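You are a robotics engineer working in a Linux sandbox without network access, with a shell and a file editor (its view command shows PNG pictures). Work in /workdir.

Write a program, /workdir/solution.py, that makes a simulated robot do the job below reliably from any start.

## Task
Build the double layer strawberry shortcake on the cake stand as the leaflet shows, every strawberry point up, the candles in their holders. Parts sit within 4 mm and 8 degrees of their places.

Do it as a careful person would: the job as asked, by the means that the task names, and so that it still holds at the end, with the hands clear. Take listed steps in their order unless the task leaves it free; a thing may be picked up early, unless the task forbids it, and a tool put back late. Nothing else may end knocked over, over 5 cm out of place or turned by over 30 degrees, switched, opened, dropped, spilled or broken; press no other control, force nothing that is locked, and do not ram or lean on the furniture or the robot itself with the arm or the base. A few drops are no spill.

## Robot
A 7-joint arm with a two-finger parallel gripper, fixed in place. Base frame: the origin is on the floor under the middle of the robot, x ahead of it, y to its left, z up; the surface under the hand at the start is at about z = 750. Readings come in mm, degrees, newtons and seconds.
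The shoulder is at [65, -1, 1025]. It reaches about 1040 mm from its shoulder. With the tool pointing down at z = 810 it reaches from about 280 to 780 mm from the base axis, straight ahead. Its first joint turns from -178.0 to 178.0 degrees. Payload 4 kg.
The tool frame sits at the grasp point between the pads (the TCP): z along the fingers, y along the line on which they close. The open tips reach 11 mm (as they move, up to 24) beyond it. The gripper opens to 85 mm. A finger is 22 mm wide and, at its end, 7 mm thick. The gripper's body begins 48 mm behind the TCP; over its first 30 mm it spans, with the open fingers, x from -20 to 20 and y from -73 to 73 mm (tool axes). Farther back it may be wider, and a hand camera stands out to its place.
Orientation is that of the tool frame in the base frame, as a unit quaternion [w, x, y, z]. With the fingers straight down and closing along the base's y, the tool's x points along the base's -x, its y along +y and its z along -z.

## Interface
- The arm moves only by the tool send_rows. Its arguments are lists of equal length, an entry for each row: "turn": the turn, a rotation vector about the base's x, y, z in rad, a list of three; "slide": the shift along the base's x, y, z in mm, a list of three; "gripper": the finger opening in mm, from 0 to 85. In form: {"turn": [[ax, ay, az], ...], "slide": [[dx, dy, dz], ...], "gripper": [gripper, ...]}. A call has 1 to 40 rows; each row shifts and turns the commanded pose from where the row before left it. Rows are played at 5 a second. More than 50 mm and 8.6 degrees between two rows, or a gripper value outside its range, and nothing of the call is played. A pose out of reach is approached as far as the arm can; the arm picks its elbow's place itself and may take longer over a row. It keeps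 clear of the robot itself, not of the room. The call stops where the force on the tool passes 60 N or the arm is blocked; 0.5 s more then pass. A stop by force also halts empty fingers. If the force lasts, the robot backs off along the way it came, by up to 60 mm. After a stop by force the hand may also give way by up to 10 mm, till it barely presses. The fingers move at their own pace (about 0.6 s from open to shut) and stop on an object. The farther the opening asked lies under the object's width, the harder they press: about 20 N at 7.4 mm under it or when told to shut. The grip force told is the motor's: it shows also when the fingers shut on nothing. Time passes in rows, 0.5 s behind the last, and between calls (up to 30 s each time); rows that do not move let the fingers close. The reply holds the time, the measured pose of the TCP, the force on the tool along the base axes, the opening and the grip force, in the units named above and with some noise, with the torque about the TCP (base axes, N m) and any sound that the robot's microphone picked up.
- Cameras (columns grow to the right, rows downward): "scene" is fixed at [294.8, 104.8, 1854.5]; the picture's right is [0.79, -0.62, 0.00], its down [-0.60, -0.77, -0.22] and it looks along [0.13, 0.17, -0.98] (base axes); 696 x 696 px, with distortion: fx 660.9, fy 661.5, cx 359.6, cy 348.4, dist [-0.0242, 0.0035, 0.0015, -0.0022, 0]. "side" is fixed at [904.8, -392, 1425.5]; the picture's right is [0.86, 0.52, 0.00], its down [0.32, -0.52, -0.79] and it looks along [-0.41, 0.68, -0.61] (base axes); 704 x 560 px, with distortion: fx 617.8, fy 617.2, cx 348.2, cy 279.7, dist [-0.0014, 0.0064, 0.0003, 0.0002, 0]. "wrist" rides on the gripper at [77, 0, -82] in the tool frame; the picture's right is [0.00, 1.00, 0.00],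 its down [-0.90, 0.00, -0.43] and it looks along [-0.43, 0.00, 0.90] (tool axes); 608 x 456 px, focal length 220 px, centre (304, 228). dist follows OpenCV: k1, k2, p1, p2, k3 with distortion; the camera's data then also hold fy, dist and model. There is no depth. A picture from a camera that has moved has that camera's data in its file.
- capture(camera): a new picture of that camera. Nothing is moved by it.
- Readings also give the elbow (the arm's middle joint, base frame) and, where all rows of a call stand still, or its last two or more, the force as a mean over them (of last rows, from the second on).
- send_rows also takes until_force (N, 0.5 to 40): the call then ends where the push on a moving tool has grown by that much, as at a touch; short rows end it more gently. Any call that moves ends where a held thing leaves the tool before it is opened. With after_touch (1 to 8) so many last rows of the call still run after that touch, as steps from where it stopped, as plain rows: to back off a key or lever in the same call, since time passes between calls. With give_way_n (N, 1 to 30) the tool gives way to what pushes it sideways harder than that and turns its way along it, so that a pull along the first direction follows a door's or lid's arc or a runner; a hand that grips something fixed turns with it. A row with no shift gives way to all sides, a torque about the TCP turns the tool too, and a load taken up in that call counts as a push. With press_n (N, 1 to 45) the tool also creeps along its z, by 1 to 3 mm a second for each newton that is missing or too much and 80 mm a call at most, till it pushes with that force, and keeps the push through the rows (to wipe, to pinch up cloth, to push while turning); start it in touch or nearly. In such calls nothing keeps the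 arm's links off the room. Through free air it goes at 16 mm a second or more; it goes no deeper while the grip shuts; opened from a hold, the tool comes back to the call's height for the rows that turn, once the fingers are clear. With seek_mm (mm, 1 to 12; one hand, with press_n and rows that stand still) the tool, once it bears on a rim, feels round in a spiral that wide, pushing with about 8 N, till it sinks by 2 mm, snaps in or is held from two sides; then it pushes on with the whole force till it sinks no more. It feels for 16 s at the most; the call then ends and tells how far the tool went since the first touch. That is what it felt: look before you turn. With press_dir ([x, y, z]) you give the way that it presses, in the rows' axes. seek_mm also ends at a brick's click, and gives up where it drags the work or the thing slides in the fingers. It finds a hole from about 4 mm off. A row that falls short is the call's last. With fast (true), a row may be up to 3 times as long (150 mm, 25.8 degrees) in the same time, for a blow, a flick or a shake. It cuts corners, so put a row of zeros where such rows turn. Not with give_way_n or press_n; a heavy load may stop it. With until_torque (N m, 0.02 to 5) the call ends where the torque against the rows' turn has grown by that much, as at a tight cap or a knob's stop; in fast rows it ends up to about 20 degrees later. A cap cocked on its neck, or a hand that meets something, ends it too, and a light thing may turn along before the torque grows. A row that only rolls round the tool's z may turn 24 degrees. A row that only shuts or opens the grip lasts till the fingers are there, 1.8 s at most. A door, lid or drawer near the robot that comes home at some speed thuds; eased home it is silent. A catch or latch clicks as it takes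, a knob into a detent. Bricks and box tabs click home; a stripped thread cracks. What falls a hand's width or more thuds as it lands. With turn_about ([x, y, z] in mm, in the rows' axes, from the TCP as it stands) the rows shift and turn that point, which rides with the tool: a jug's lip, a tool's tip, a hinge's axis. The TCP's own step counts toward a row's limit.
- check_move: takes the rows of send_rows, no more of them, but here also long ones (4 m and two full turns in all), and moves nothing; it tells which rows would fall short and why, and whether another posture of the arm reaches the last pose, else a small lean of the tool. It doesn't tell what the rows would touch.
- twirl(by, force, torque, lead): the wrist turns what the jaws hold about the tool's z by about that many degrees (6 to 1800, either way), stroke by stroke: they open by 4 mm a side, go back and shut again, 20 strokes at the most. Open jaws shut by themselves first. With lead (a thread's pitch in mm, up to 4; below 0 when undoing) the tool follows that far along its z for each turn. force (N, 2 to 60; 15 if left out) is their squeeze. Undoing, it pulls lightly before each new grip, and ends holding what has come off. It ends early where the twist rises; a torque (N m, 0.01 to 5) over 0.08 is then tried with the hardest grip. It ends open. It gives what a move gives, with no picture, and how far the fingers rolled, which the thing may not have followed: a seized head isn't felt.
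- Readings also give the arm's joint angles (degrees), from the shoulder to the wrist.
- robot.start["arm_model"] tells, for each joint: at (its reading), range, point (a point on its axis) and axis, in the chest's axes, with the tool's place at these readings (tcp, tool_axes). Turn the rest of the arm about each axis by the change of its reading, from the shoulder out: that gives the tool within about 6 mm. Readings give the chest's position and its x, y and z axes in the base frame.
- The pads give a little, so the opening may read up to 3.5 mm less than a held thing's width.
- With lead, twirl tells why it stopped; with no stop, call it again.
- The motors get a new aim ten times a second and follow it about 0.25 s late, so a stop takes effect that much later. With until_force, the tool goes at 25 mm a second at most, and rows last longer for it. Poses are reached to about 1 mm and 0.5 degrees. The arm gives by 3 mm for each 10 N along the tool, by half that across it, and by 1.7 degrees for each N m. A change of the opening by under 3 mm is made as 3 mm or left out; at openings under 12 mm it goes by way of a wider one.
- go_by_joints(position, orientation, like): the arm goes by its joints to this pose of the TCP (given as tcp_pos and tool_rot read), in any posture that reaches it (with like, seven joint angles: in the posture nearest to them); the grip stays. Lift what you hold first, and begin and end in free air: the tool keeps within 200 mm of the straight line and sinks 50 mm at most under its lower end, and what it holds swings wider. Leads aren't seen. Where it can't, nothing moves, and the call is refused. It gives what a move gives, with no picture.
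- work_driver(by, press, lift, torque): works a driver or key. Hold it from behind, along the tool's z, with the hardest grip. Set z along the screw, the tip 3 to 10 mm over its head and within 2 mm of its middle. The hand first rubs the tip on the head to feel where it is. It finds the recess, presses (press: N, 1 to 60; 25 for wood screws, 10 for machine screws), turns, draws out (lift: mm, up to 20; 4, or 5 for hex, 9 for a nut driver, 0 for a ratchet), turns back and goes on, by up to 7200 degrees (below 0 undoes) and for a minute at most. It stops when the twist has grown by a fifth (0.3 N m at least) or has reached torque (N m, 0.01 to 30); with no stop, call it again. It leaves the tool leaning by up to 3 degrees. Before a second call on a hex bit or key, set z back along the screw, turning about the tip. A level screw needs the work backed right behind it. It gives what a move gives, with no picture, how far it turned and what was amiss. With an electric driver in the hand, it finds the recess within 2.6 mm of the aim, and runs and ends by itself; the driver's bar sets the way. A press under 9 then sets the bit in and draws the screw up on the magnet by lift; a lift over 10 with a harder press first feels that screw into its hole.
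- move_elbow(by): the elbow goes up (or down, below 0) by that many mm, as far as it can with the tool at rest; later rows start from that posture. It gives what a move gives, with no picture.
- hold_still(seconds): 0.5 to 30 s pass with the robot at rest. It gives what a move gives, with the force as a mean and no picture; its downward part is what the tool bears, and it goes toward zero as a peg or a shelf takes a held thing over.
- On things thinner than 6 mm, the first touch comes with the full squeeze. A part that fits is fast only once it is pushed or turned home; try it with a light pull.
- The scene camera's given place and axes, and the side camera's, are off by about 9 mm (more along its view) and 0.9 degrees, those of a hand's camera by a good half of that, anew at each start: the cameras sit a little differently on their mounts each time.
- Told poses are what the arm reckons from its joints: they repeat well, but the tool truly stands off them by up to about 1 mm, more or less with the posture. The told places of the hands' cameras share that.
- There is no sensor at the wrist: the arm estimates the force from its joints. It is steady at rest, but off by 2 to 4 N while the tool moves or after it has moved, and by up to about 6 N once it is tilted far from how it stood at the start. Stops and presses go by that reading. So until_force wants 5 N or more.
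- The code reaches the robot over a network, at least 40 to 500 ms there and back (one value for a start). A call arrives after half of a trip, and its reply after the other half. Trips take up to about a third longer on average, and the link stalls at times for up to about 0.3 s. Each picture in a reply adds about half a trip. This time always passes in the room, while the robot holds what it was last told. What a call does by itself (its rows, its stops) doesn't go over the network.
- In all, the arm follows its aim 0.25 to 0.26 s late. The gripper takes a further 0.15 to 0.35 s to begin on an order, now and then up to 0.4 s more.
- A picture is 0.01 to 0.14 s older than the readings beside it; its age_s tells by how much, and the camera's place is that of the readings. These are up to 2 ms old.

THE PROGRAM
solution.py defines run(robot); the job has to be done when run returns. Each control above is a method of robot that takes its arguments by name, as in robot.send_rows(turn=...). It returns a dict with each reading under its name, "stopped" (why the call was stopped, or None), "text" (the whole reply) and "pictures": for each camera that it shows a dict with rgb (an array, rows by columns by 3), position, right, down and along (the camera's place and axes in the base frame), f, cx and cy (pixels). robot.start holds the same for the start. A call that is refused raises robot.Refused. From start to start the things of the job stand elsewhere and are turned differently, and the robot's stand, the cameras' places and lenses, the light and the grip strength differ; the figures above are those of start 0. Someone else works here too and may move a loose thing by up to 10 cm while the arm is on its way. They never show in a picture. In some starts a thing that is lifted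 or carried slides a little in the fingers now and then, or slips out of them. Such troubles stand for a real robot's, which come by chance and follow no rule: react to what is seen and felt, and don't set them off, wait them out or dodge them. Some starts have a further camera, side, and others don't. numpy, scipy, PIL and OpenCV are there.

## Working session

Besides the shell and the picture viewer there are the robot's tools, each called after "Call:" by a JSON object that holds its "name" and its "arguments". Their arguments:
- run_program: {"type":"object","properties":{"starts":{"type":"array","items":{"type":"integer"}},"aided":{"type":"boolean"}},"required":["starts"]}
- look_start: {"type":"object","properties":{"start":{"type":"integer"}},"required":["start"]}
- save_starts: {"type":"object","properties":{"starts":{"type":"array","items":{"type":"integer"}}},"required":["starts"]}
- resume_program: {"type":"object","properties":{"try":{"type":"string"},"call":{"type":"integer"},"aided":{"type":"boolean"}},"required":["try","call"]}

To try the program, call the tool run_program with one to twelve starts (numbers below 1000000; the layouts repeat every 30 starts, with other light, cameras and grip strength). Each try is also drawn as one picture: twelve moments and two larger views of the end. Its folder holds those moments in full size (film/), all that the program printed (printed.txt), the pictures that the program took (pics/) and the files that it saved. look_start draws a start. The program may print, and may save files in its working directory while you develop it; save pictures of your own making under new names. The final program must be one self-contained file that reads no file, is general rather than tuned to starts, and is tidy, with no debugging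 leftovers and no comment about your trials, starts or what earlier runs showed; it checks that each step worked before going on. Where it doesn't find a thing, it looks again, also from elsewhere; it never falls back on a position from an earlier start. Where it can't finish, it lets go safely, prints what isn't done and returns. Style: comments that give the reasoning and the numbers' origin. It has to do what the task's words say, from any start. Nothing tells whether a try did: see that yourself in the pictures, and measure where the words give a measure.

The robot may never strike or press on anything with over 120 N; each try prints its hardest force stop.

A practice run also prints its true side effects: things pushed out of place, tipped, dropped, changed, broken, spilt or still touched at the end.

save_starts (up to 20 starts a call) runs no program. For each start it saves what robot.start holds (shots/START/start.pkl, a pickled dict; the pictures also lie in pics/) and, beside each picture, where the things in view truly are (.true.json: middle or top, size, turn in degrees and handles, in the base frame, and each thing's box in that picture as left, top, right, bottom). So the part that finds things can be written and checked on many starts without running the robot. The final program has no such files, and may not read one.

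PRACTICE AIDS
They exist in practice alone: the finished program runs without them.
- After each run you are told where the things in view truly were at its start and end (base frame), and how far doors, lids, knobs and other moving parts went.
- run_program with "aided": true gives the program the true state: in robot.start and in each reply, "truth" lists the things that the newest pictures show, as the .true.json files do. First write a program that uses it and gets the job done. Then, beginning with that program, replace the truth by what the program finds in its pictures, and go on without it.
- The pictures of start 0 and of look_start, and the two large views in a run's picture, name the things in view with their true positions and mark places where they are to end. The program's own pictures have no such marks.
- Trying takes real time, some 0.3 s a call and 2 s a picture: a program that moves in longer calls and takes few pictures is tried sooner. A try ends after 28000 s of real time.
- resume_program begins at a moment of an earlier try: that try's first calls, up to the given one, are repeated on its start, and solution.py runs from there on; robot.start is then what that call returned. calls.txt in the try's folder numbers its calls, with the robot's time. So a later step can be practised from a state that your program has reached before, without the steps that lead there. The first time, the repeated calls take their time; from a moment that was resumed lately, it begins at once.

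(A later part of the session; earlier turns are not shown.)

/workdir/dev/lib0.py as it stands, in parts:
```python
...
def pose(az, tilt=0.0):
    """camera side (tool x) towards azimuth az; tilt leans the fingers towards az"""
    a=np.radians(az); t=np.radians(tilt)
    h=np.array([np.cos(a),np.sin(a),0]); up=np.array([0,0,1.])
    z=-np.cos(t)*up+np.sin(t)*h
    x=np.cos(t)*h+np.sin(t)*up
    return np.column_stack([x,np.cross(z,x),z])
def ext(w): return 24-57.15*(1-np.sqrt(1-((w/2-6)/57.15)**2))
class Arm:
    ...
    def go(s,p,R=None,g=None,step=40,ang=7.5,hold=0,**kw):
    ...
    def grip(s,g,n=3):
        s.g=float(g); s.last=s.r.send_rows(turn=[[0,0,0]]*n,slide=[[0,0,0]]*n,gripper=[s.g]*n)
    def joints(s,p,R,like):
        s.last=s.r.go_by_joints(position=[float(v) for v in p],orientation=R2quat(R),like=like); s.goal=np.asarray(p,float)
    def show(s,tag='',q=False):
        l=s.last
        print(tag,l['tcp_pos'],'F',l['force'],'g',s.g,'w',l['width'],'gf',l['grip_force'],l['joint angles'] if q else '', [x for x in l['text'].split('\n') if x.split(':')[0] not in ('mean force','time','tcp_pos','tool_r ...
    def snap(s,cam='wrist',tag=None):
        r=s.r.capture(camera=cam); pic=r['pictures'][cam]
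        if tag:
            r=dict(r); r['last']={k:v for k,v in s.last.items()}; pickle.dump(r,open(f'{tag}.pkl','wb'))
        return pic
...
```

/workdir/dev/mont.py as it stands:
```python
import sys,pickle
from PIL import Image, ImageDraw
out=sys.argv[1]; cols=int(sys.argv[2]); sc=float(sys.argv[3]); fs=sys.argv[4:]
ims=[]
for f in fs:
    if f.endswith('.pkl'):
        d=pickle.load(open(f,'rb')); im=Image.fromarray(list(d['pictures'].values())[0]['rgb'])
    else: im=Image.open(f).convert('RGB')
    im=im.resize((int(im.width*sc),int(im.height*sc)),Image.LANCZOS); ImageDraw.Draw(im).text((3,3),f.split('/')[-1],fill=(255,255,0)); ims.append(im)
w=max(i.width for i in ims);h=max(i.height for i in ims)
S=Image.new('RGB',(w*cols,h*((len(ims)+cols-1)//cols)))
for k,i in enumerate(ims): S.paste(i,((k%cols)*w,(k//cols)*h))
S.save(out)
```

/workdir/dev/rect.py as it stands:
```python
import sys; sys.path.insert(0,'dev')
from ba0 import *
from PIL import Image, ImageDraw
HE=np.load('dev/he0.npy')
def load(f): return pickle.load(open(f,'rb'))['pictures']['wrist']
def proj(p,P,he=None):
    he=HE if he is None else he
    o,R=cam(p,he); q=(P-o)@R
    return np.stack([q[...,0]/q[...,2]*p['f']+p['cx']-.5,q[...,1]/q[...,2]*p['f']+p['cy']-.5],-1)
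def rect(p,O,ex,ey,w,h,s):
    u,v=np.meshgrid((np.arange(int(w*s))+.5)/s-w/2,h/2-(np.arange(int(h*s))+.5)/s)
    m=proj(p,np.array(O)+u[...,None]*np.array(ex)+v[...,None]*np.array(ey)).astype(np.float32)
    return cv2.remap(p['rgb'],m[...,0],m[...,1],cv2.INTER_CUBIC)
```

View /workdir/view/m.png

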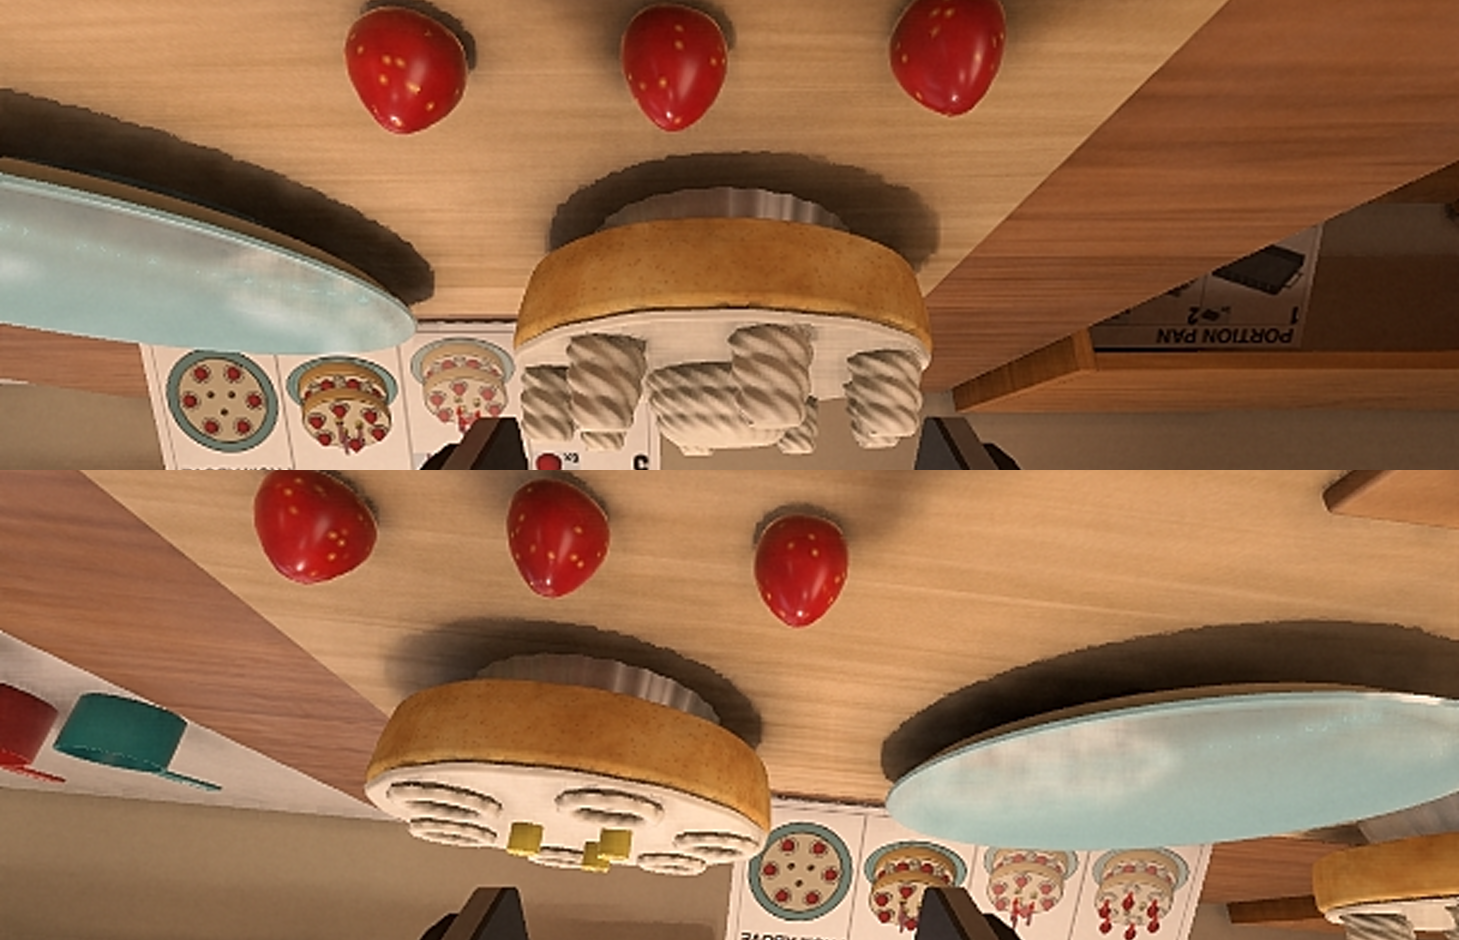

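```bash
cd /workdir && cat >> dev/lib0.py <<'EOF'
Z=np.array([0,0,1.])
def tr(robot,*n):
    r=robot.capture(camera='side' if 'side' in robot.start['pictures'] else 'scene'); return [(t['centre'],t['yaw'],t['tilt']) for t in r['truth'] if any(k in t['name'] for k in n)]
def pol(r,a): return np.array([r*np.cos(np.radians(a)),r*np.sin(np.radians(a)),0])
def watch(A,n=3):
    o=[(A.last['width'],A.last['grip_force'])]
    for i in range(n):
        A.last=A.r.hold_still(seconds=1 if i<2 else 2); o.append((A.last['width'],A.last['grip_force']))
    return o
EOF
cat > dev/t11.py <<'EOF'
def run(robot):
    A=Arm(robot)
    A.joints([298,349,950],pose(45),[45,20,0,90,0,70,0])
    C=np.array([363,584,0.]); S=np.array([547,365,0.])
    a=-57.5; p=C+pol(80,a); R=pose(a+90); z=828+2.5+23.5
    A.go(p+930*Z,R,g=42); A.snap(tag='b0'); A.go(p+z*Z,R,step=10,hold=2); A.show('at',1)
    for g in [28,25,22,19,16]:
        A.grip(g,1); print(g,watch(A),A.p)
        if A.last['grip_force']>4.5: break
    A.snap(tag='p0'); print(tr(robot,'bottom','stand'))
    A.go(p+(z+8)*Z,R,step=2,hold=2); A.show(f'lift {tr(robot,"bottom","stand")}'); A.snap(tag='p1')
    q=S+pol(80,-67.5)
    for k in range(1,9):
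        s=k/8; A.go(p+(q-p)*s+(z+(8 if k<4 else 4))*Z,pose(a+90-10*s),step=8,hold=1); A.show(f'{k} {tr(robot,"bottom","stand")}')
    A.go(q+(z+1)*Z,step=2,hold=2); A.show(f'down {tr(robot,"bottom","stand")}'); A.grip(42); A.go(q+930*Z); A.go(S+930*Z,pose(45),g=85); A.snap(tag='p2');A.show(f'end {tr(robot,"bottom","stand")}')
    A.go(C+930*Z,pose(45)); A.snap(tag='ring')
EOF
cat dev/lib0.py dev/t11.py > solution.py
```

```text
(no output)
```

Call:
{"name": "run_program", "arguments": {"starts": [0], "aided": true}}

```text
start 0: the program ran to its end; ended at 73 s after 50 calls; force stops 0; side effects: none; picture: runs/012_start0/film.png
truly, at the start (base frame, mm): cake stand middle [547.0, 365.0, 777.0], turned -45.0 degrees; bottom sponge layer middle [363.0, 584.0, 825.0], turned -35.0 degrees; top sponge layer middle [767.0, 181.0, 816.0], turned -35.0 degrees; hulled strawberry middle [298.0, 349.0, 777.0], turned -45.0 degrees; hulled strawberry middle [319.0, 421.0, 777.0], turned 2.0 degrees; hulled strawberry middle [244.0, 397.0, 777.0], turned 49.0 degrees; hulled strawberry middle [268.0, 471.0, 777.0], turned 96.0 degrees; hulled strawberry middle [197.0, 451.0, 777.0], turned 143.0 degrees; hulled strawberry middle [212.0, 518.0, 777.0], turned -170.0 degrees; hulled strawberry middle [148.0, 504.0, 777.0], turned -123.0 degrees; hulled strawberry middle [530.0, 114.0, 777.0], turned -76.0 degrees; hulled strawberry middle [600.0, 133.0, 777.0], turned -29.0 degrees; hulled strawberry middle [585.0, 67.0, 777.0], turned 18.0 degrees; hulled strawberry middle [650.0, 81.0, 777.0], turned 65.0 degrees; hulled strawberry middle [633.0, 14.0, 777.0], turned 112.0 degrees; hulled strawberry middle [705.0, 34.0, 777.0], turned 159.0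 degrees
truly, at the end (base frame, mm): cake stand middle [547.0, 365.0, 777.0], turned -45.0 degrees; bottom sponge layer middle [546.0, 359.0, 822.0], turned -41.0 degrees; top sponge layer middle [767.0, 181.0, 816.0], turned -35.0 degrees; hulled strawberry middle [298.0, 349.0, 777.0], turned -45.0 degrees; hulled strawberry middle [319.0, 421.0, 777.0], turned 2.0 degrees; hulled strawberry middle [244.0, 397.0, 777.0], turned 49.0 degrees; hulled strawberry middle [268.0, 471.0, 777.0], turned 96.0 degrees; hulled strawberry middle [197.0, 451.0, 777.0], turned 143.0 degrees; hulled strawberry middle [213.0, 518.0, 777.0], turned -170.0 degrees; hulled strawberry middle [148.0, 504.0, 777.0], turned -123.0 degrees; hulled strawberry middle [530.0, 114.0, 777.0], turned -76.0 degrees; hulled strawberry middle [600.0, 133.0, 777.0], turned -29.0 degrees; hulled strawberry middle [585.0, 67.0, 777.0], turned 18.0 degrees; hulled strawberry middle [650.0, 81.0, 777.0], turned 65.0 degrees; hulled strawberry middle [633.0, 14.0, 777.0], turned 112.0 degrees; hulled strawberry middle [705.0, 34.0, 777.0], turned 159.0 degrees
at [406.6, 515.5, 854.2] F [-0.1, 0.7, -0.5] g 42.0 w 42.0 gf 0.1 [57.4, 51.6, 3.5, 61.2, -3.2, 67.0, -21.6] []
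28 [(27.9, 0.0), (27.9, 0.1), (27.9, 0.0), (27.9, 0.0)] [406.6 515.5 854.3]
25 [(25.6, 1.0), (25.6, 0.6), (25.6, 1.1), (25.6, 1.2)] [406.6 515.5 854. ]
22 [(24.9, 7.0), (23.6, 3.7), (23.2, 2.8), (23.2, 3.1)] [406.6 515.9 854.4]
19 [(22.4, 7.5), (21.7, 6.8), (21.7, 6.1), (21.3, 5.4)] [406.7 516.3 854.4]
[([547.0, 365.0, 777.0], -45.0, 0), ([367.0, 579.0, 826.0], -35.0, 1)]
lift [([547.0, 365.0, 777.0], -45.0, 0), ([368.0, 579.0, 827.0], -35.0, 2)] [406.2, 516.3, 861.5] F [0.9, -1.2, -1.9] g 19.0 w 21.3 gf 5.9  []
1 [([547.0, 365.0, 777.0], -45.0, 0), ([390.0, 552.0, 828.0], -37.0, 2)] [427.1, 488.7, 862.1] F [-2.5, 1.5, -4.2] g 19.0 w 20.7 gf 5.6  []
2 [([547.0, 365.0, 777.0], -45.0, 0), ([414.0, 524.0, 828.0], -38.0, 2)] [449.0, 459.4, 862.4] F [-2.3, 1.5, -2.9] g 19.0 w 20.7 gf 4.8  []
3 [([547.0, 365.0, 777.0], -45.0, 0), ([436.0, 497.0, 828.0], -39.0, 1)] [470.7, 431.9, 862.0] F [-1.7, 1.3, -3.6] g 19.0 w 20.7 gf 5.2  []
4 [([547.0, 365.0, 777.0], -45.0, 0), ([456.0, 473.0, 829.0], -40.0, 2)] [490.5, 406.5, 860.3] F [-3.9, 3.3, 1.9] g 19.0 w 21.3 gf 5.9  []
5 [([547.0, 365.0, 777.0], -45.0, 0), ([476.0, 441.0, 831.0], -37.0, 6)] [513.7, 375.3, 858.1] F [-2.4, 3.6, 3.5] g 19.0 w 21.7 gf 6.6  []
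6 [([547.0, 365.0, 777.0], -45.0, 0), ([498.0, 413.0, 830.0], -38.0, 6)] [534.8, 346.7, 856.2] F [-3.2, 3.3, 2.1] g 19.0 w 21.3 gf 6.4  []
7 [([547.0, 365.0, 777.0], -45.0, 0), ([521.0, 384.0, 826.0], -39.0, 3)] [556.4, 318.2, 857.7] F [-1.5, 1.7, -1.3] g 19.0 w 20.7 gf 5.9  []
8 [([547.0, 365.0, 777.0], -45.0, 0), ([545.0, 358.0, 822.0], -41.0, 0)] [577.8, 290.9, 857.2] F [-1.6, 2.0, -2.9] g 19.0 w 20.7 gf 5.4  []
down [([547.0, 365.0, 777.0], -45.0, 0), ([546.0, 358.0, 822.0], -41.0, 0)] [578.4, 290.7, 857.4] F [-0.1, -0.7, 1.6] g 19.0 w 20.7 gf 4.7  []
end [([547.0, 365.0, 777.0], -45.0, 0), ([546.0, 359.0, 822.0], -41.0, 0)] [547.0, 365.7, 928.6] F [-0.8, 0.3, -0.1] g 85.0 w 84.7 gf 0.1  []
```

```bash
cd /workdir && python3 dev/mont.py view/m.png 2 1.1 runs/012_start0/p1.pkl runs/012_start0/p2.pkl runs/012_start0/ring.pkl runs/012_start0/b0.pkl; cat runs/012_start0/calls.txt | head -50 | cut -c1-150 | tail -8
```

```text
43 64.1 s capture
44 66.8 s send_rows
45 68.0 s send_rows
46 69.5 s send_rows
47 69.7 s capture
48 70.1 s capture
49 72.5 s send_rows
50 72.8 s capture
```

View /workdir/view/m.png

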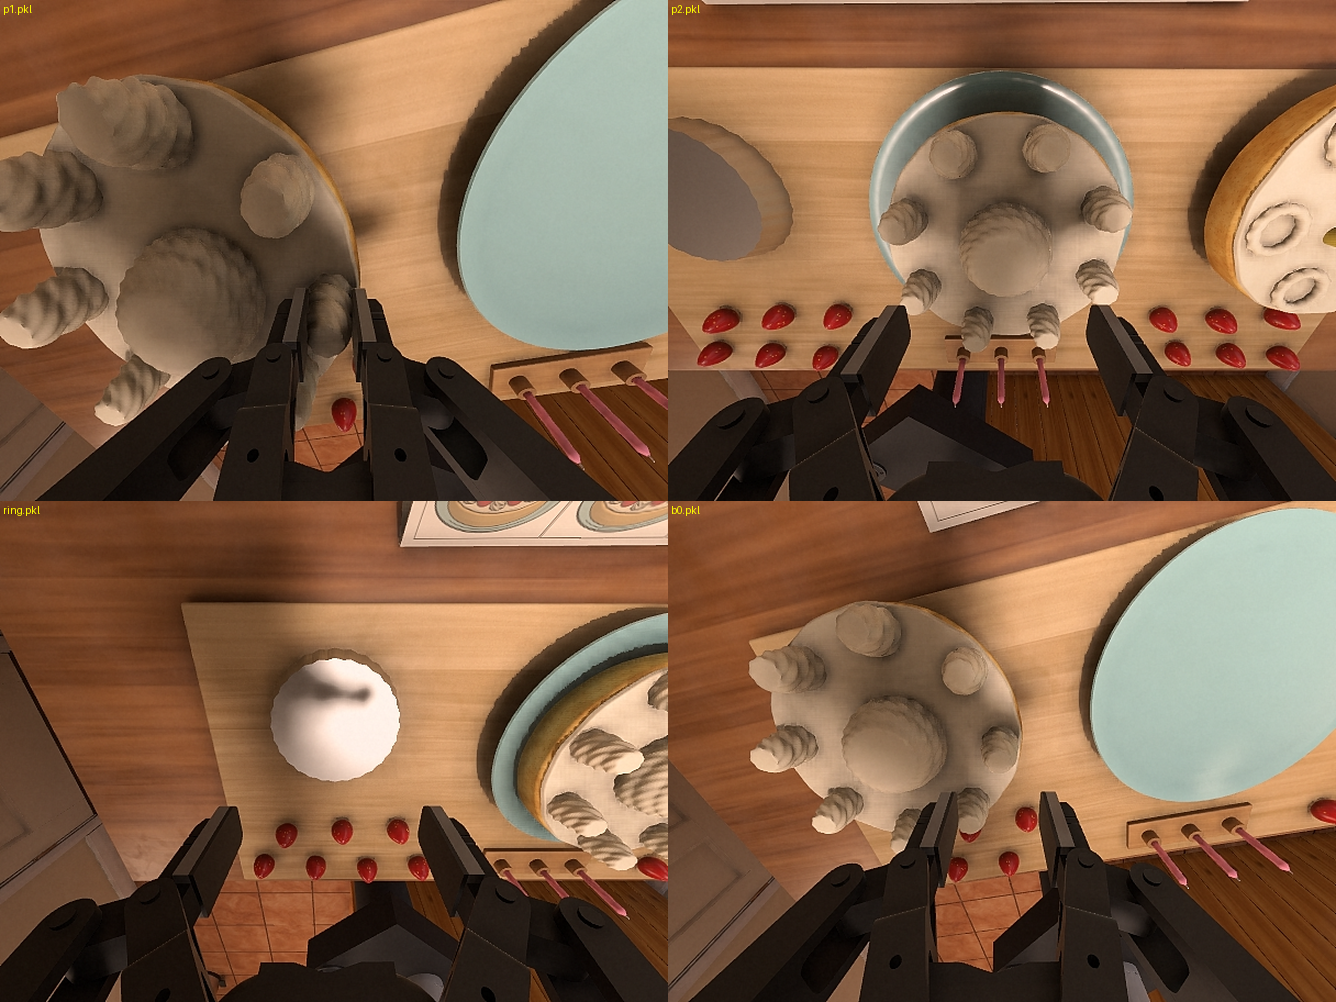

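```bash
cd /workdir && cat > dev/t12.py <<'EOF'
def run(robot):
    A=Arm(robot)
    A.go([500,300,980],pose(20)); 
    T=np.array([767,181,0.]); az=-5; tl=15
    R=pose(az,tl); c=T+pol(13.5,az)
    tip=c+Z*(828+1.5+11*np.sin(np.radians(tl)))+pol(1.5,az)
    p=tip-R[:,2]*ext(54)
    A.go(p+[0,0,60],R,g=72); A.snap(tag='s0'); A.go(p,R,step=10,hold=2); A.show('at',1); print(p)
    for g in [64,61,58,55,52,49,46]:
        A.grip(g,1); print(g,watch(A),A.p, tr(robot,'top'))
        if A.last['grip_force']>4.3:
            A.go(p+8*Z,R,step=2,hold=2); t=tr(robot,'top'); A.show(f'lift {t}')
            A.go(p+16*Z,R,step=2,hold=2); t=tr(robot,'top'); A.show(f'lift {t}')
            break
    A.snap(tag='s1')
    for h in (30,45,60):
        A.go(p+h*Z,R,step=3,hold=2); A.show(f'lift {tr(robot,"top")}')
        if A.last['grip_force']<1: break
    for i in range(3):
        A.last=robot.hold_still(seconds=5); A.show(f'still {tr(robot,"top")}')
    A.snap(tag='s2')
    A.go(p+1*Z,R,step=3,hold=2); A.show(f'down {tr(robot,"top")}')
    A.grip(72); robot.hold_still(seconds=4); A.go(p+[0,0,60],R); A.snap(tag='s3')
EOF
cat dev/lib0.py dev/t12.py > solution.py
```

```text
(no output)
```

Call:
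{"name": "resume_program", "arguments": {"try": "012_start0", "call": 49, "aided": true}}

```text
start 0: the program ran to its end; ended at 166 s after 56 calls; force stops 0; side effects: none; picture: runs/013_start0/film.png
truly, at the start (base frame, mm): cake stand middle [547.0, 365.0, 777.0], turned -45.0 degrees; bottom sponge layer middle [363.0, 584.0, 825.0], turned -35.0 degrees; top sponge layer middle [767.0, 181.0, 816.0], turned -35.0 degrees; hulled strawberry middle [298.0, 349.0, 777.0], turned -45.0 degrees; hulled strawberry middle [319.0, 421.0, 777.0], turned 2.0 degrees; hulled strawberry middle [244.0, 397.0, 777.0], turned 49.0 degrees; hulled strawberry middle [268.0, 471.0, 777.0], turned 96.0 degrees; hulled strawberry middle [197.0, 451.0, 777.0], turned 143.0 degrees; hulled strawberry middle [212.0, 518.0, 777.0], turned -170.0 degrees; hulled strawberry middle [148.0, 504.0, 777.0], turned -123.0 degrees; hulled strawberry middle [530.0, 114.0, 777.0], turned -76.0 degrees; hulled strawberry middle [600.0, 133.0, 777.0], turned -29.0 degrees; hulled strawberry middle [585.0, 67.0, 777.0], turned 18.0 degrees; hulled strawberry middle [650.0, 81.0, 777.0], turned 65.0 degrees; hulled strawberry middle [633.0, 14.0, 777.0], turned 112.0 degrees; hulled strawberry middle [705.0, 34.0, 777.0], turned 159.0 degrees
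truly, at the end (base frame, mm): cake stand middle [547.0, 365.0, 777.0], turned -45.0 degrees; bottom sponge layer middle [547.0, 359.0, 821.0], turned -41.0 degrees; top sponge layer middle [778.0, 179.0, 816.0], turned -26.0 degrees; hulled strawberry middle [298.0, 349.0, 777.0], turned -45.0 degrees; hulled strawberry middle [319.0, 421.0, 777.0], turned 2.0 degrees; hulled strawberry middle [244.0, 397.0, 777.0], turned 49.0 degrees; hulled strawberry middle [268.0, 471.0, 777.0], turned 96.0 degrees; hulled strawberry middle [197.0, 451.0, 777.0], turned 143.0 degrees; hulled strawberry middle [213.0, 518.0, 777.0], turned -170.0 degrees; hulled strawberry middle [148.0, 504.0, 777.0], turned -123.0 degrees; hulled strawberry middle [530.0, 114.0, 777.0], turned -76.0 degrees; hulled strawberry middle [600.0, 133.0, 777.0], turned -29.0 degrees; hulled strawberry middle [585.0, 67.0, 777.0], turned 18.0 degrees; hulled strawberry middle [650.0, 81.0, 777.0], turned 65.0 degrees; hulled strawberry middle [633.0, 14.0, 777.0], turned 112.0 degrees; hulled strawberry middle [705.0, 34.0, 777.0], turned 159.0 degrees
at [776.6, 180.1, 852.4] F [-1.2, 1.1, 0.5] g 72.0 w 72.0 gf 0.0 [20.8, 59.2, 12.8, 47.8, -6.7, 59.4, -17.9] []
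[776.78575216 180.14385762 851.66734335]
64 [(64.0, 0.0), (64.0, 0.0), (64.0, 0.0), (64.0, 0.1)] [776.6 180.1 852.5] [([767.0, 181.0, 816.0], -35.0, 0)]
61 [(61.9, 1.5), (61.9, 2.1), (61.9, 1.8), (61.9, 1.9)] [776.6 180.  852.7] [([767.0, 181.0, 816.0], -35.0, 0)]
58 [(60.0, 5.8), (58.7, 2.2), (59.3, 2.4), (58.7, 2.2)] [776.6 180.4 852.6] [([767.0, 182.0, 816.0], -35.0, 0)]
55 [(57.6, 5.9), (56.4, 2.8), (56.0, 1.7), (56.0, 1.9)] [776.6 180.  852.7] [([767.0, 181.0, 816.0], -35.0, 0)]
52 [(54.3, 6.4), (53.2, 3.9), (53.2, 4.2), (53.2, 3.9)] [776.5 180.1 853.1] [([767.0, 182.0, 816.0], -35.0, 0)]
49 [(52.4, 7.8), (51.1, 5.7), (51.1, 5.2), (51.1, 5.6)] [776.4 180.1 853.1] [([767.0, 182.0, 816.0], -35.0, 0)]
lift [([768.0, 181.0, 819.0], -34.0, 3)] [777.2, 179.9, 857.1] F [-2.5, 0.6, -4.6] g 49.0 w 50.7 gf 5.5  []
lift [([770.0, 181.0, 828.0], -33.0, 10)] [777.0, 180.5, 869.9] F [-0.9, -0.1, -3.7] g 49.0 w 50.7 gf 5.2  []
lift [([772.0, 179.0, 836.0], -30.0, 15)] [776.4, 179.8, 880.6] F [0.1, 0.8, -4.5] g 49.0 w 51.1 gf 5.7  []
STOP stopped in row 2: the held thing left the tool; the commanded pose is now the measured one
lift [([778.0, 179.0, 816.0], -26.0, 0)] [776.5, 180.5, 884.9] F [-0.9, 0.3, -0.3] g 49.0 w 48.1 gf 0.2  ['stopped in row 2: the held thing left the tool; the commanded pose is now the measured one']
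still [([778.0, 179.0, 816.0], -26.0, 0)] [776.4, 180.1, 884.6] F [-0.8, 0.5, -0.6] g 49.0 w 48.1 gf 0.0  []
still [([778.0, 179.0, 816.0], -26.0, 0)] [776.4, 180.1, 884.6] F [-0.8, 0.4, -0.5] g 49.0 w 48.1 gf 0.1  []
still [([778.0, 179.0, 816.0], -26.0, 0)] [776.4, 180.1, 884.6] F [-0.8, 0.3, -0.6] g 49.0 w 48.1 gf 0.1  []
down [([779.0, 179.0, 813.0], -26.0, 1)] [777.8, 180.7, 857.1] F [-1.7, -0.3, 6.4] g 49.0 w 48.5 gf 0.3  []
```

```bash
cd /workdir && python3 - <<'EOF'
import sys; sys.path.insert(0,'dev')
from rect import *
ims=[cv2.resize(load(f)['rgb'][130:400,130:480],None,fx=2,fy=2,interpolation=cv2.INTER_CUBIC) for f in ['runs/013_start0/s1.pkl','runs/013_start0/s2.pkl','runs/006_start0/hg46.pkl','runs/006_start0/h1.pkl']]
Image.fromarray(np.vstack([np.hstack(ims[:2]),np.hstack(ims[2:])])).save('view/m.png')
EOF
```

```text
(no output)
```

View /workdir/view/m.png

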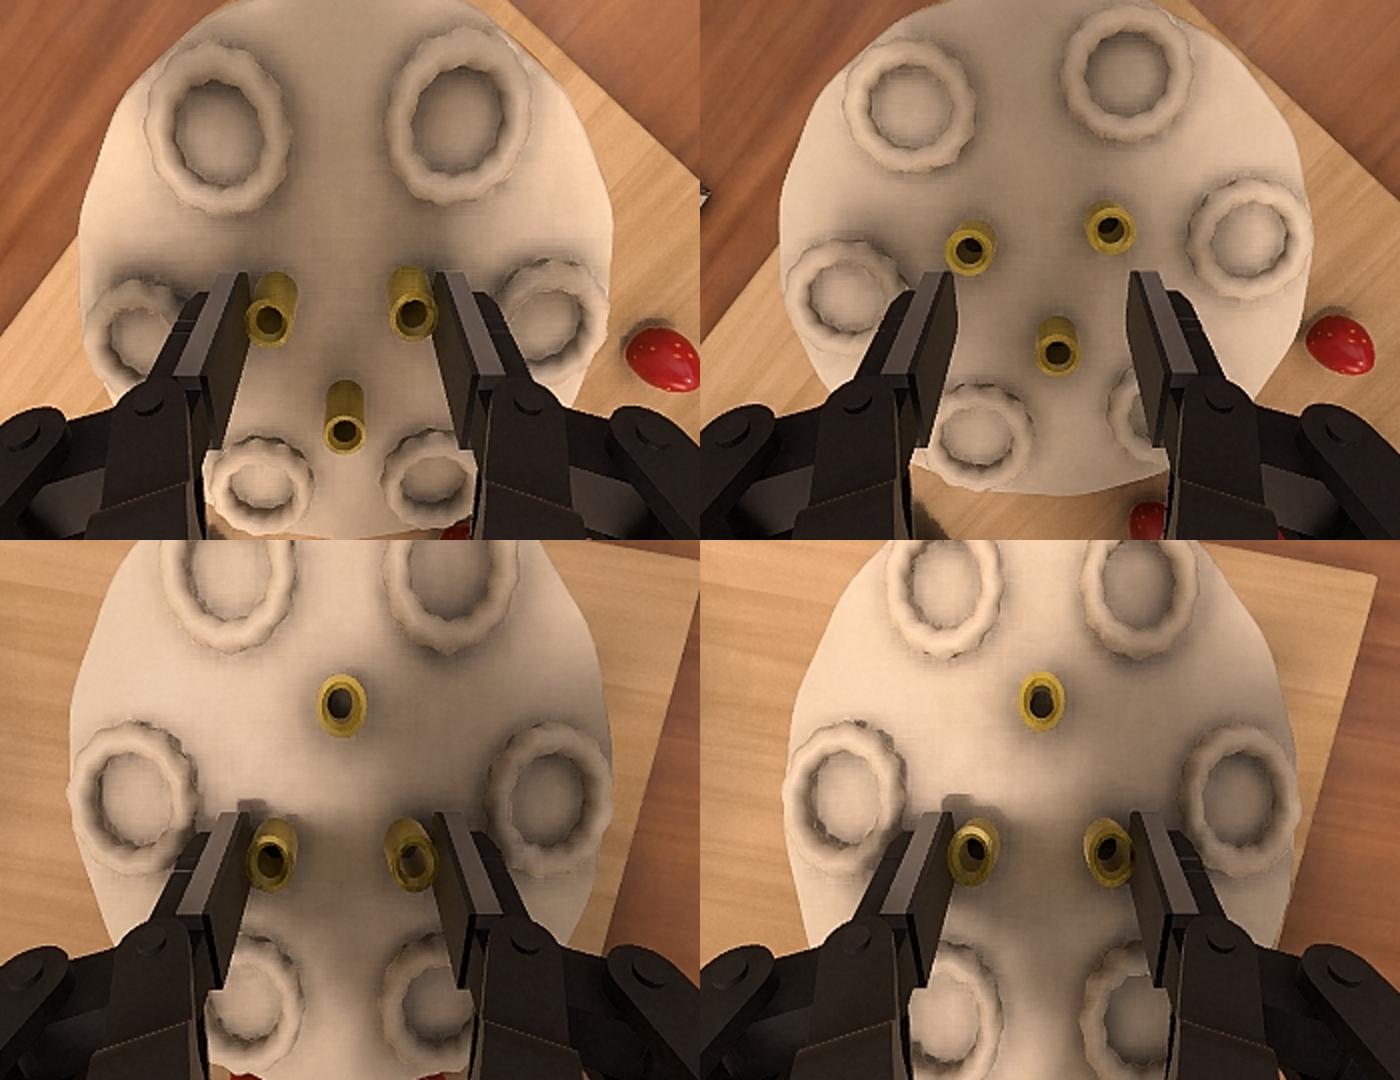

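```bash
cd /workdir && cat >> dev/lib0.py <<'EOF'
def path(A,poses,hold=2,**kw):
    p,R=A.p,A.R; t=[];sl=[]
    for q,Q in poses:
        t.append(Rot.from_matrix(Q@R.T).as_rotvec().tolist()); sl.append((q-p).tolist()); p,R=q,Q
    t+=[[0,0,0]]*hold; sl+=[[0,0,0]]*hold
    for i in range(0,len(t),40):
        A.last=A.r.send_rows(turn=t[i:i+40],slide=sl[i:i+40],gripper=[A.g]*len(t[i:i+40]),**kw)
        if A.last['stopped']: print('STOP',A.last['stopped']); break
def rolled(p,R,P0,az,th):
    Q=Rot.from_rotvec(-np.radians(th)*pol(1,az+90)).as_matrix(); return P0+Q@(p-P0),Q@R
EOF
cat > dev/t13.py <<'EOF'
def run(robot):
    A=Arm(robot)
    A.go([500,300,980],pose(20)); 
    T=np.array([767,181,0.]); S=np.array([547,359,0.]); az=-5; tl=12
    R=pose(az,tl); c=T+pol(13.5,az)
    tip=c+Z*(828+1+11*np.sin(np.radians(tl)))+pol(1.5,az)
    p=tip-R[:,2]*ext(53)
    A.go(p+[0,0,60],R,g=72); A.snap(tag='s0'); A.go(p,R,step=10,hold=2); A.show('at',1); print(p)
    for g in [63,60,57,54,51,48]:
        A.grip(g,1); print(g,watch(A,2),A.p)
    A.snap(tag='s1')
    P0=T-pol(63,az)+790*Z; TH=22
    path(A,[rolled(p,R,P0,az,th) for th in np.linspace(0,TH,12)[1:]]); A.show(f'rolled {tr(robot,"top")}'); A.snap(tag='s2')
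    p1,R1=rolled(p,R,P0,az,TH)
    A.go(p1+20*Z,R1,step=4,hold=2); A.show(f'lift {tr(robot,"top")}')
    if A.last['grip_force']<2: return
    A.go(p1+95*Z,R1,step=10,hold=2); A.show(f'lift {tr(robot,"top")}'); A.snap(tag='s3')
    Y=Rot.from_euler('z',-6,degrees=True).as_matrix(); az2=az-6
    q=S+Y@(p-T)+67.5*Z; Q=Y@R; P1=S-pol(86,az2)+857.5*Z
    q1,Q1=rolled(q,Q,P1,az2,TH)
    A.go(q1+15*Z,Q1,step=15,hold=2); A.show(f'over {tr(robot,"top")}'); A.snap(tag='s4')
    for i in range(2):
        A.last=robot.hold_still(seconds=5); A.show(f'still {tr(robot,"top")}')
    A.snap(tag='s5')
    A.go(q1,Q1,step=4,hold=2); A.show(f'touch {tr(robot,"top")}')
    path(A,[rolled(q,Q,P1,az2,th) for th in np.linspace(TH,0,12)[1:]]); A.show(f'down {tr(robot,"top","bottom")}'); A.snap(tag='s6')
    A.grip(72); robot.hold_still(seconds=4); A.go(q+[0,0,60],Q); A.snap(tag='s7')
EOF
cat dev/lib0.py dev/t13.py > solution.py
```

```text
(no output)
```

Call:
{"name": "resume_program", "arguments": {"try": "012_start0", "call": 49, "aided": true}}

```text
start 0: the program ran to its end; ended at 151 s after 48 calls; force stops 0; side effects: none; picture: runs/014_start0/film.png
truly, at the start (base frame, mm): cake stand middle [547.0, 365.0, 777.0], turned -45.0 degrees; bottom sponge layer middle [363.0, 584.0, 825.0], turned -35.0 degrees; top sponge layer middle [767.0, 181.0, 816.0], turned -35.0 degrees; hulled strawberry middle [298.0, 349.0, 777.0], turned -45.0 degrees; hulled strawberry middle [319.0, 421.0, 777.0], turned 2.0 degrees; hulled strawberry middle [244.0, 397.0, 777.0], turned 49.0 degrees; hulled strawberry middle [268.0, 471.0, 777.0], turned 96.0 degrees; hulled strawberry middle [197.0, 451.0, 777.0], turned 143.0 degrees; hulled strawberry middle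 [212.0, 518.0, 777.0], turned -170.0 degrees; hulled strawberry middle [148.0, 504.0, 777.0], turned -123.0 degrees; hulled strawberry middle [530.0, 114.0, 777.0], turned -76.0 degrees; hulled strawberry middle [600.0, 133.0, 777.0], turned -29.0 degrees; hulled strawberry middle [585.0, 67.0, 777.0], turned 18.0 degrees; hulled strawberry middle [650.0, 81.0, 777.0], turned 65.0 degrees; hulled strawberry middle [633.0, 14.0, 777.0], turned 112.0 degrees; hulled strawberry middle [705.0, 34.0, 777.0], turned 159.0 degrees
truly, at the end (base frame, mm): cake stand middle [547.0, 365.0, 777.0], turned -45.0 degrees; bottom sponge layer middle [546.0, 360.0, 820.0], turned -41.0 degrees; top sponge layer middle [572.0, 352.0, 880.0], turned -28.0 degrees; hulled strawberry middle [298.0, 349.0, 777.0], turned -45.0 degrees; hulled strawberry middle [319.0, 421.0, 777.0], turned 2.0 degrees; hulled strawberry middle [244.0, 397.0, 777.0], turned 49.0 degrees; hulled strawberry middle [267.0, 471.0, 777.0], turned 96.0 degrees; hulled strawberry middle [196.0, 451.0, 777.0], turned 143.0 degrees; hulled strawberry middle [212.0, 518.0, 777.0], turned -170.0 degrees; hulled strawberry middle [148.0, 504.0, 777.0], turned -123.0 degrees; hulled strawberry middle [530.0, 114.0, 777.0], turned -76.0 degrees; hulled strawberry middle [600.0, 133.0, 777.0], turned -29.0 degrees; hulled strawberry middle [585.0, 67.0, 777.0], turned 18.0 degrees; hulled strawberry middle [650.0, 81.0, 777.0], turned 65.0 degrees; hulled strawberry middle [633.0, 14.0, 777.0], turned 112.0 degrees; hulled strawberry middle [705.0, 34.0, 777.0], turned 159.0 degrees
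at [777.8, 180.5, 850.8] F [-0.9, 0.9, 0.4] g 72.0 w 72.0 gf 0.0 [19.7, 62.1, 12.4, 40.8, -7.3, 66.2, -17.7] []
[777.75976531 180.05864251 851.04240149]
63 [(63.3, 0.5), (63.3, 0.8), (63.3, 0.6)] [777.9 180.4 851.1]
60 [(61.6, 2.6), (61.6, 2.1), (61.6, 2.0)] [777.5 180.1 851. ]
57 [(59.7, 6.0), (57.6, 2.6), (57.6, 2.8)] [777.6 180.6 851.3]
54 [(56.4, 5.3), (55.3, 3.6), (55.3, 3.0)] [777.6 180.5 851.5]
51 [(54.0, 6.7), (52.8, 4.6), (52.4, 5.0)] [777.5 180.6 851.5]
48 [(51.7, 8.1), (50.7, 6.7), (50.7, 6.9)] [777.5 180.6 851.6]
rolled [([752.0, 182.0, 835.0], -35.0, 20)] [749.6, 182.5, 873.6] F [-1.8, 1.2, -2.4] g 48.0 w 50.7 gf 6.9  []
lift [([754.0, 180.0, 848.0], -30.0, 25)] [750.1, 182.0, 892.8] F [-0.9, 0.7, -3.9] g 48.0 w 51.1 gf 6.5  []
lift [([753.0, 181.0, 925.0], -30.0, 25)] [748.7, 182.9, 970.4] F [-1.7, 0.6, -3.2] g 48.0 w 50.0 gf 5.1  []
over [([543.0, 358.0, 925.0], -31.0, 30)] [530.8, 362.9, 968.2] F [1.7, -1.0, 1.6] g 48.0 w 50.4 gf 7.5  []
still [([543.0, 358.0, 925.0], -31.0, 31)] [530.0, 363.2, 968.1] F [2.1, 0.4, -0.2] g 48.0 w 50.0 gf 5.5  []
still [([543.0, 358.0, 925.0], -31.0, 31)] [530.0, 363.0, 967.9] F [1.9, 0.1, -0.4] g 48.0 w 50.0 gf 5.3  []
STOP stopped in row 4: the held thing left the tool; the commanded pose is now the measured one
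touch [([571.0, 352.0, 881.0], -28.0, 0)] [527.6, 363.5, 952.2] F [-1.4, 0.1, 2.3] g 48.0 w 47.1 gf 0.2  ['stopped in row 4: the held thing left the tool; the commanded pose is now the measured one']
down [([546.0, 360.0, 820.0], -41.0, 0), ([572.0, 352.0, 880.0], -28.0, 0)] [557.4, 356.7, 918.6] F [-1.4, 0.7, -0.4] g 48.0 w 47.1 gf 0.0  []
```

```bash
cd /workdir && cat > dev/crop.py <<'EOF'
import sys,glob; sys.path.insert(0,'dev')
from rect import *
run=sorted(glob.glob('runs/*'))[-1] if sys.argv[1]=='-' else glob.glob(f'runs/{sys.argv[1]}*')[0]
x0,y0,x1,y1,s,cols=[float(v) for v in sys.argv[2].split(',')]; cols=int(cols)
ims=[]
for n in sys.argv[3:]:
    im=cv2.resize(load(f'{run}/{n}.pkl')['rgb'][int(y0):int(y1),int(x0):int(x1)],None,fx=s,fy=s,interpolation=cv2.INTER_CUBIC); cv2.putText(im,n,(4,14),0,.5,(0,255,255),1); ims.append(im)
while len(ims)%cols: ims.append(ims[0]*0)
Image.fromarray(np.vstack([np.hstack(ims[i:i+cols]) for i in range(0,len(ims),cols)])).save('view/m.png')
EOF
python3 dev/crop.py - 200,220,410,380,2.2,3 s1 s2 s3 s4 s5 s6
```

```text
(no output)
```

View /workdir/view/m.png

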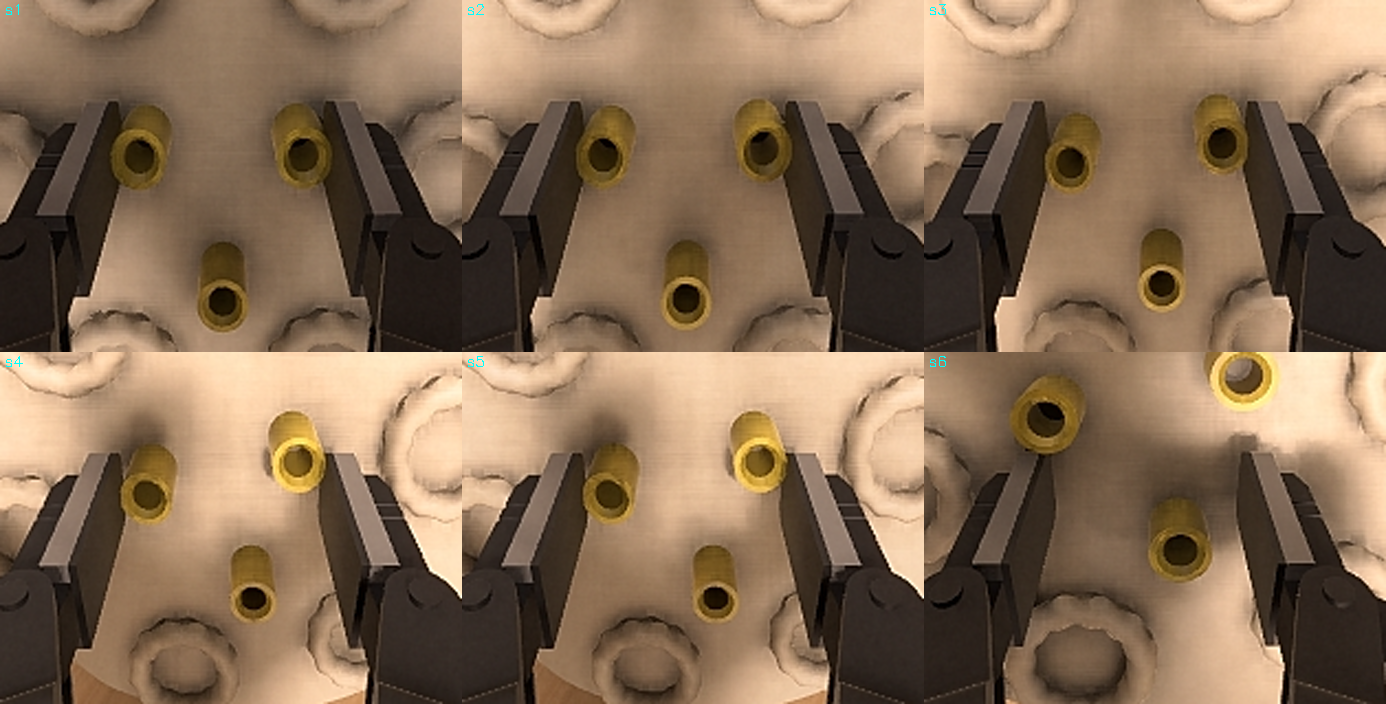

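```bash
cd /workdir && cat >> dev/lib0.py <<'EOF'
from scipy.spatial.transform import Slerp
def smooth(A,p,R,n,hold=2):
    p0,R0=A.p,A.R; rv=Rot.from_matrix(R@R0.T).as_rotvec(); s=(1-np.cos(np.linspace(0,np.pi,n+1)[1:]))/2
    path(A,[(p0+(p-p0)*k,Rot.from_rotvec(rv*k).as_matrix()@R0) for k in s],hold)
def ease(a,b,n): return a+(b-a)*(1-np.cos(np.linspace(0,np.pi,n+1)[1:]))/2
def rel(A,robot,name='top'):
    t=tr(robot,name)[0]; return t,np.round((np.array(t[0])-A.p)@A.R,1).tolist()
EOF
cat > dev/t14.py <<'EOF'
def run(robot):
    A=Arm(robot)
    A.go([500,300,980],pose(20)); 
    T=np.array([767,181,0.]); S=np.array([547,359,0.]); az=-5; tl=12
    R=pose(az,tl); c=T+pol(13.5,az)
    tip=c+Z*(828+1+11*np.sin(np.radians(tl)))+pol(1.5,az)
    p=tip-R[:,2]*ext(53)
    A.go(p+[0,0,60],R,g=72); A.snap(tag='s0'); A.go(p,R,step=10,hold=2); A.show('at',1); print(p)
    for g in [62.5,59.5,56.5,53.5,50.5,47.5]:
        A.grip(g,1); print(g,watch(A,2),A.p)
    A.snap(tag='s1'); print(rel(A,robot))
    P0=T-pol(63,az)+790*Z; TH=27
    path(A,[rolled(p,R,P0,az,th) for th in ease(0,TH,20)]); A.show(f'rolled {rel(A,robot)}'); A.snap(tag='s2')
    p1,R1=rolled(p,R,P0,az,TH)
    smooth(A,p1+15*Z,R1,10); A.show(f'lift {rel(A,robot)}'); A.snap(tag='s3')
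    if A.last['grip_force']<2: return
    smooth(A,p1+110*Z,R1,15); A.show(f'lift {rel(A,robot)}'); A.snap(tag='s4')
    Y=Rot.from_euler('z',-6,degrees=True).as_matrix(); az2=az-6
    q=S+Y@(p-T)+67.5*Z; Q=Y@R; P1=S-pol(86,az2)+857.5*Z
    q1,Q1=rolled(q,Q,P1,az2,TH)
    smooth(A,q1+30*Z,Q1,30); A.show(f'over {rel(A,robot)}'); A.snap(tag='s5')
    A.last=robot.hold_still(seconds=10); A.show(f'still {rel(A,robot)}')
    smooth(A,q1+8*Z,Q1,10); A.show(f'touch {rel(A,robot)}'); A.snap(tag='s6')
    path(A,[(lambda a,b:(a+8*Z*th/TH,b))(*rolled(q,Q,P1,az2,th)) for th in ease(TH,0,20)]); A.show(f'down {tr(robot,"top","bottom")} {rel(A,robot)}'); A.snap(tag='s7')
    A.grip(72); robot.hold_still(seconds=4); A.go(q+[0,0,60],Q); A.snap(tag='s8')
EOF
cat dev/lib0.py dev/t14.py > solution.py
```

```text
(no output)
```

Call:
{"name": "resume_program", "arguments": {"try": "012_start0", "call": 49, "aided": true}}

```text
start 0: the program ran to its end; ended at 162 s after 49 calls; force stops 0; side effects: none; picture: runs/015_start0/film.png
truly, at the start (base frame, mm): cake stand middle [547.0, 365.0, 777.0], turned -45.0 degrees; bottom sponge layer middle [363.0, 584.0, 825.0], turned -35.0 degrees; top sponge layer middle [767.0, 181.0, 816.0], turned -35.0 degrees; hulled strawberry middle [298.0, 349.0, 777.0], turned -45.0 degrees; hulled strawberry middle [319.0, 421.0, 777.0], turned 2.0 degrees; hulled strawberry middle [244.0, 397.0, 777.0], turned 49.0 degrees; hulled strawberry middle [268.0, 471.0, 777.0], turned 96.0 degrees; hulled strawberry middle [197.0, 451.0, 777.0], turned 143.0 degrees; hulled strawberry middle [212.0, 518.0, 777.0], turned -170.0 degrees; hulled strawberry middle [148.0, 504.0, 777.0], turned -123.0 degrees; hulled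 strawberry middle [530.0, 114.0, 777.0], turned -76.0 degrees; hulled strawberry middle [600.0, 133.0, 777.0], turned -29.0 degrees; hulled strawberry middle [585.0, 67.0, 777.0], turned 18.0 degrees; hulled strawberry middle [650.0, 81.0, 777.0], turned 65.0 degrees; hulled strawberry middle [633.0, 14.0, 777.0], turned 112.0 degrees; hulled strawberry middle [705.0, 34.0, 777.0], turned 159.0 degrees
truly, at the end (base frame, mm): cake stand middle [547.0, 365.0, 777.0], turned -45.0 degrees; bottom sponge layer middle [547.0, 359.0, 821.0], turned -41.0 degrees; top sponge layer middle [543.0, 358.0, 883.0], turned -33.0 degrees; hulled strawberry middle [298.0, 349.0, 777.0], turned -45.0 degrees; hulled strawberry middle [319.0, 421.0, 777.0], turned 2.0 degrees; hulled strawberry middle [244.0, 397.0, 777.0], turned 49.0 degrees; hulled strawberry middle [268.0, 471.0, 777.0], turned 96.0 degrees; hulled strawberry middle [197.0, 451.0, 777.0], turned 143.0 degrees; hulled strawberry middle [213.0, 518.0, 777.0], turned -170.0 degrees; hulled strawberry middle [148.0, 504.0, 777.0], turned -123.0 degrees; hulled strawberry middle [530.0, 114.0, 777.0], turned -76.0 degrees; hulled strawberry middle [600.0, 133.0, 777.0], turned -29.0 degrees; hulled strawberry middle [585.0, 67.0, 777.0], turned 18.0 degrees; hulled strawberry middle [650.0, 81.0, 777.0], turned 65.0 degrees; hulled strawberry middle [633.0, 14.0, 777.0], turned 112.0 degrees; hulled strawberry middle [705.0, 34.0, 777.0], turned 159.0 degrees
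at [777.1, 180.5, 851.4] F [-1.1, 1.0, 0.5] g 72.0 w 72.0 gf 0.0 [19.5, 61.6, 12.2, 41.8, -7.4, 65.5, -17.1] []
[777.75976531 180.05864251 851.04240149]
62.5 [(63.3, 0.5), (63.3, 0.4), (63.3, 0.3)] [777.2 180.4 851.6]
59.5 [(60.8, 3.8), (60.4, 3.2), (60.0, 2.1)] [777.  180.8 851.5]
56.5 [(58.7, 4.6), (57.6, 2.8), (57.6, 2.2)] [776.8 181.2 851.5]
53.5 [(55.7, 5.3), (55.3, 3.1), (54.7, 2.2)] [776.9 180.8 851.6]
50.5 [(52.4, 4.3), (52.4, 4.6), (52.4, 3.8)] [776.8 180.8 851.8]
47.5 [(51.1, 9.2), (50.4, 7.8), (50.4, 7.3)] [776.8 180.8 851.8]
(([767.0, 182.0, 816.0], -35.0, 0), [-17.4, -0.3, 32.8])
rolled (([749.0, 182.0, 838.0], -36.0, 24), [-18.5, 0.3, 33.7]) [742.5, 182.8, 875.9] F [-2.2, -0.6, -3.1] g 47.5 w 50.0 gf 7.0  []
lift (([749.0, 183.0, 856.0], -36.0, 25), [-18.2, -0.6, 33.3]) [742.0, 183.1, 893.3] F [-2.3, 0.6, -3.0] g 47.5 w 50.0 gf 6.1  []
lift (([749.0, 183.0, 951.0], -36.0, 26), [-17.6, -0.1, 33.6]) [741.5, 183.6, 988.2] F [-2.8, 0.2, -3.5] g 47.5 w 50.0 gf 6.7  []
over (([525.0, 361.0, 943.0], -36.0, 24), [-22.8, 2.1, 37.0]) [520.0, 364.0, 986.1] F [-1.5, 0.0, -3.1] g 47.5 w 49.6 gf 6.1  []
still (([525.0, 361.0, 943.0], -36.0, 24), [-22.8, 2.0, 37.1]) [520.0, 363.9, 986.2] F [-1.5, 0.0, -3.0] g 47.5 w 49.6 gf 5.4  []
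touch (([526.0, 361.0, 921.0], -36.0, 24), [-22.6, 1.8, 36.7]) [521.0, 363.7, 963.8] F [-0.7, 0.8, -2.0] g 47.5 w 49.6 gf 5.5  []
down [([547.0, 359.0, 821.0], -41.0, 0), ([543.0, 358.0, 883.0], -33.0, 0)] (([543.0, 358.0, 883.0], -33.0, 0), [-22.6, 1.5, 35.4]) [557.5, 356.7, 922.4] F [-0.6, 0.8, 4.7] g 47.5 w 50.4 gf 6.9  []
```

```bash
cd /workdir && python3 dev/crop.py - 200,220,410,380,2.2,3 s1 s2 s3 s4 s5 s7; cat runs/015_start0/calls.txt | tail -22
```

```text
77 118.7 s send_rows
78 119.0 s capture
79 119.3 s capture
80 123.6 s send_rows
81 123.8 s capture
82 124.1 s capture
83 131.4 s send_rows
84 131.6 s capture
85 132.0 s capture
86 142.8 s hold_still
87 143.1 s capture
88 146.3 s send_rows
89 146.5 s capture
90 146.9 s capture
91 152.2 s send_rows
92 152.4 s capture
93 152.7 s capture
94 153.1 s capture
95 155.8 s send_rows
96 160.5 s hold_still
97 161.6 s send_rows
98 161.9 s capture
```

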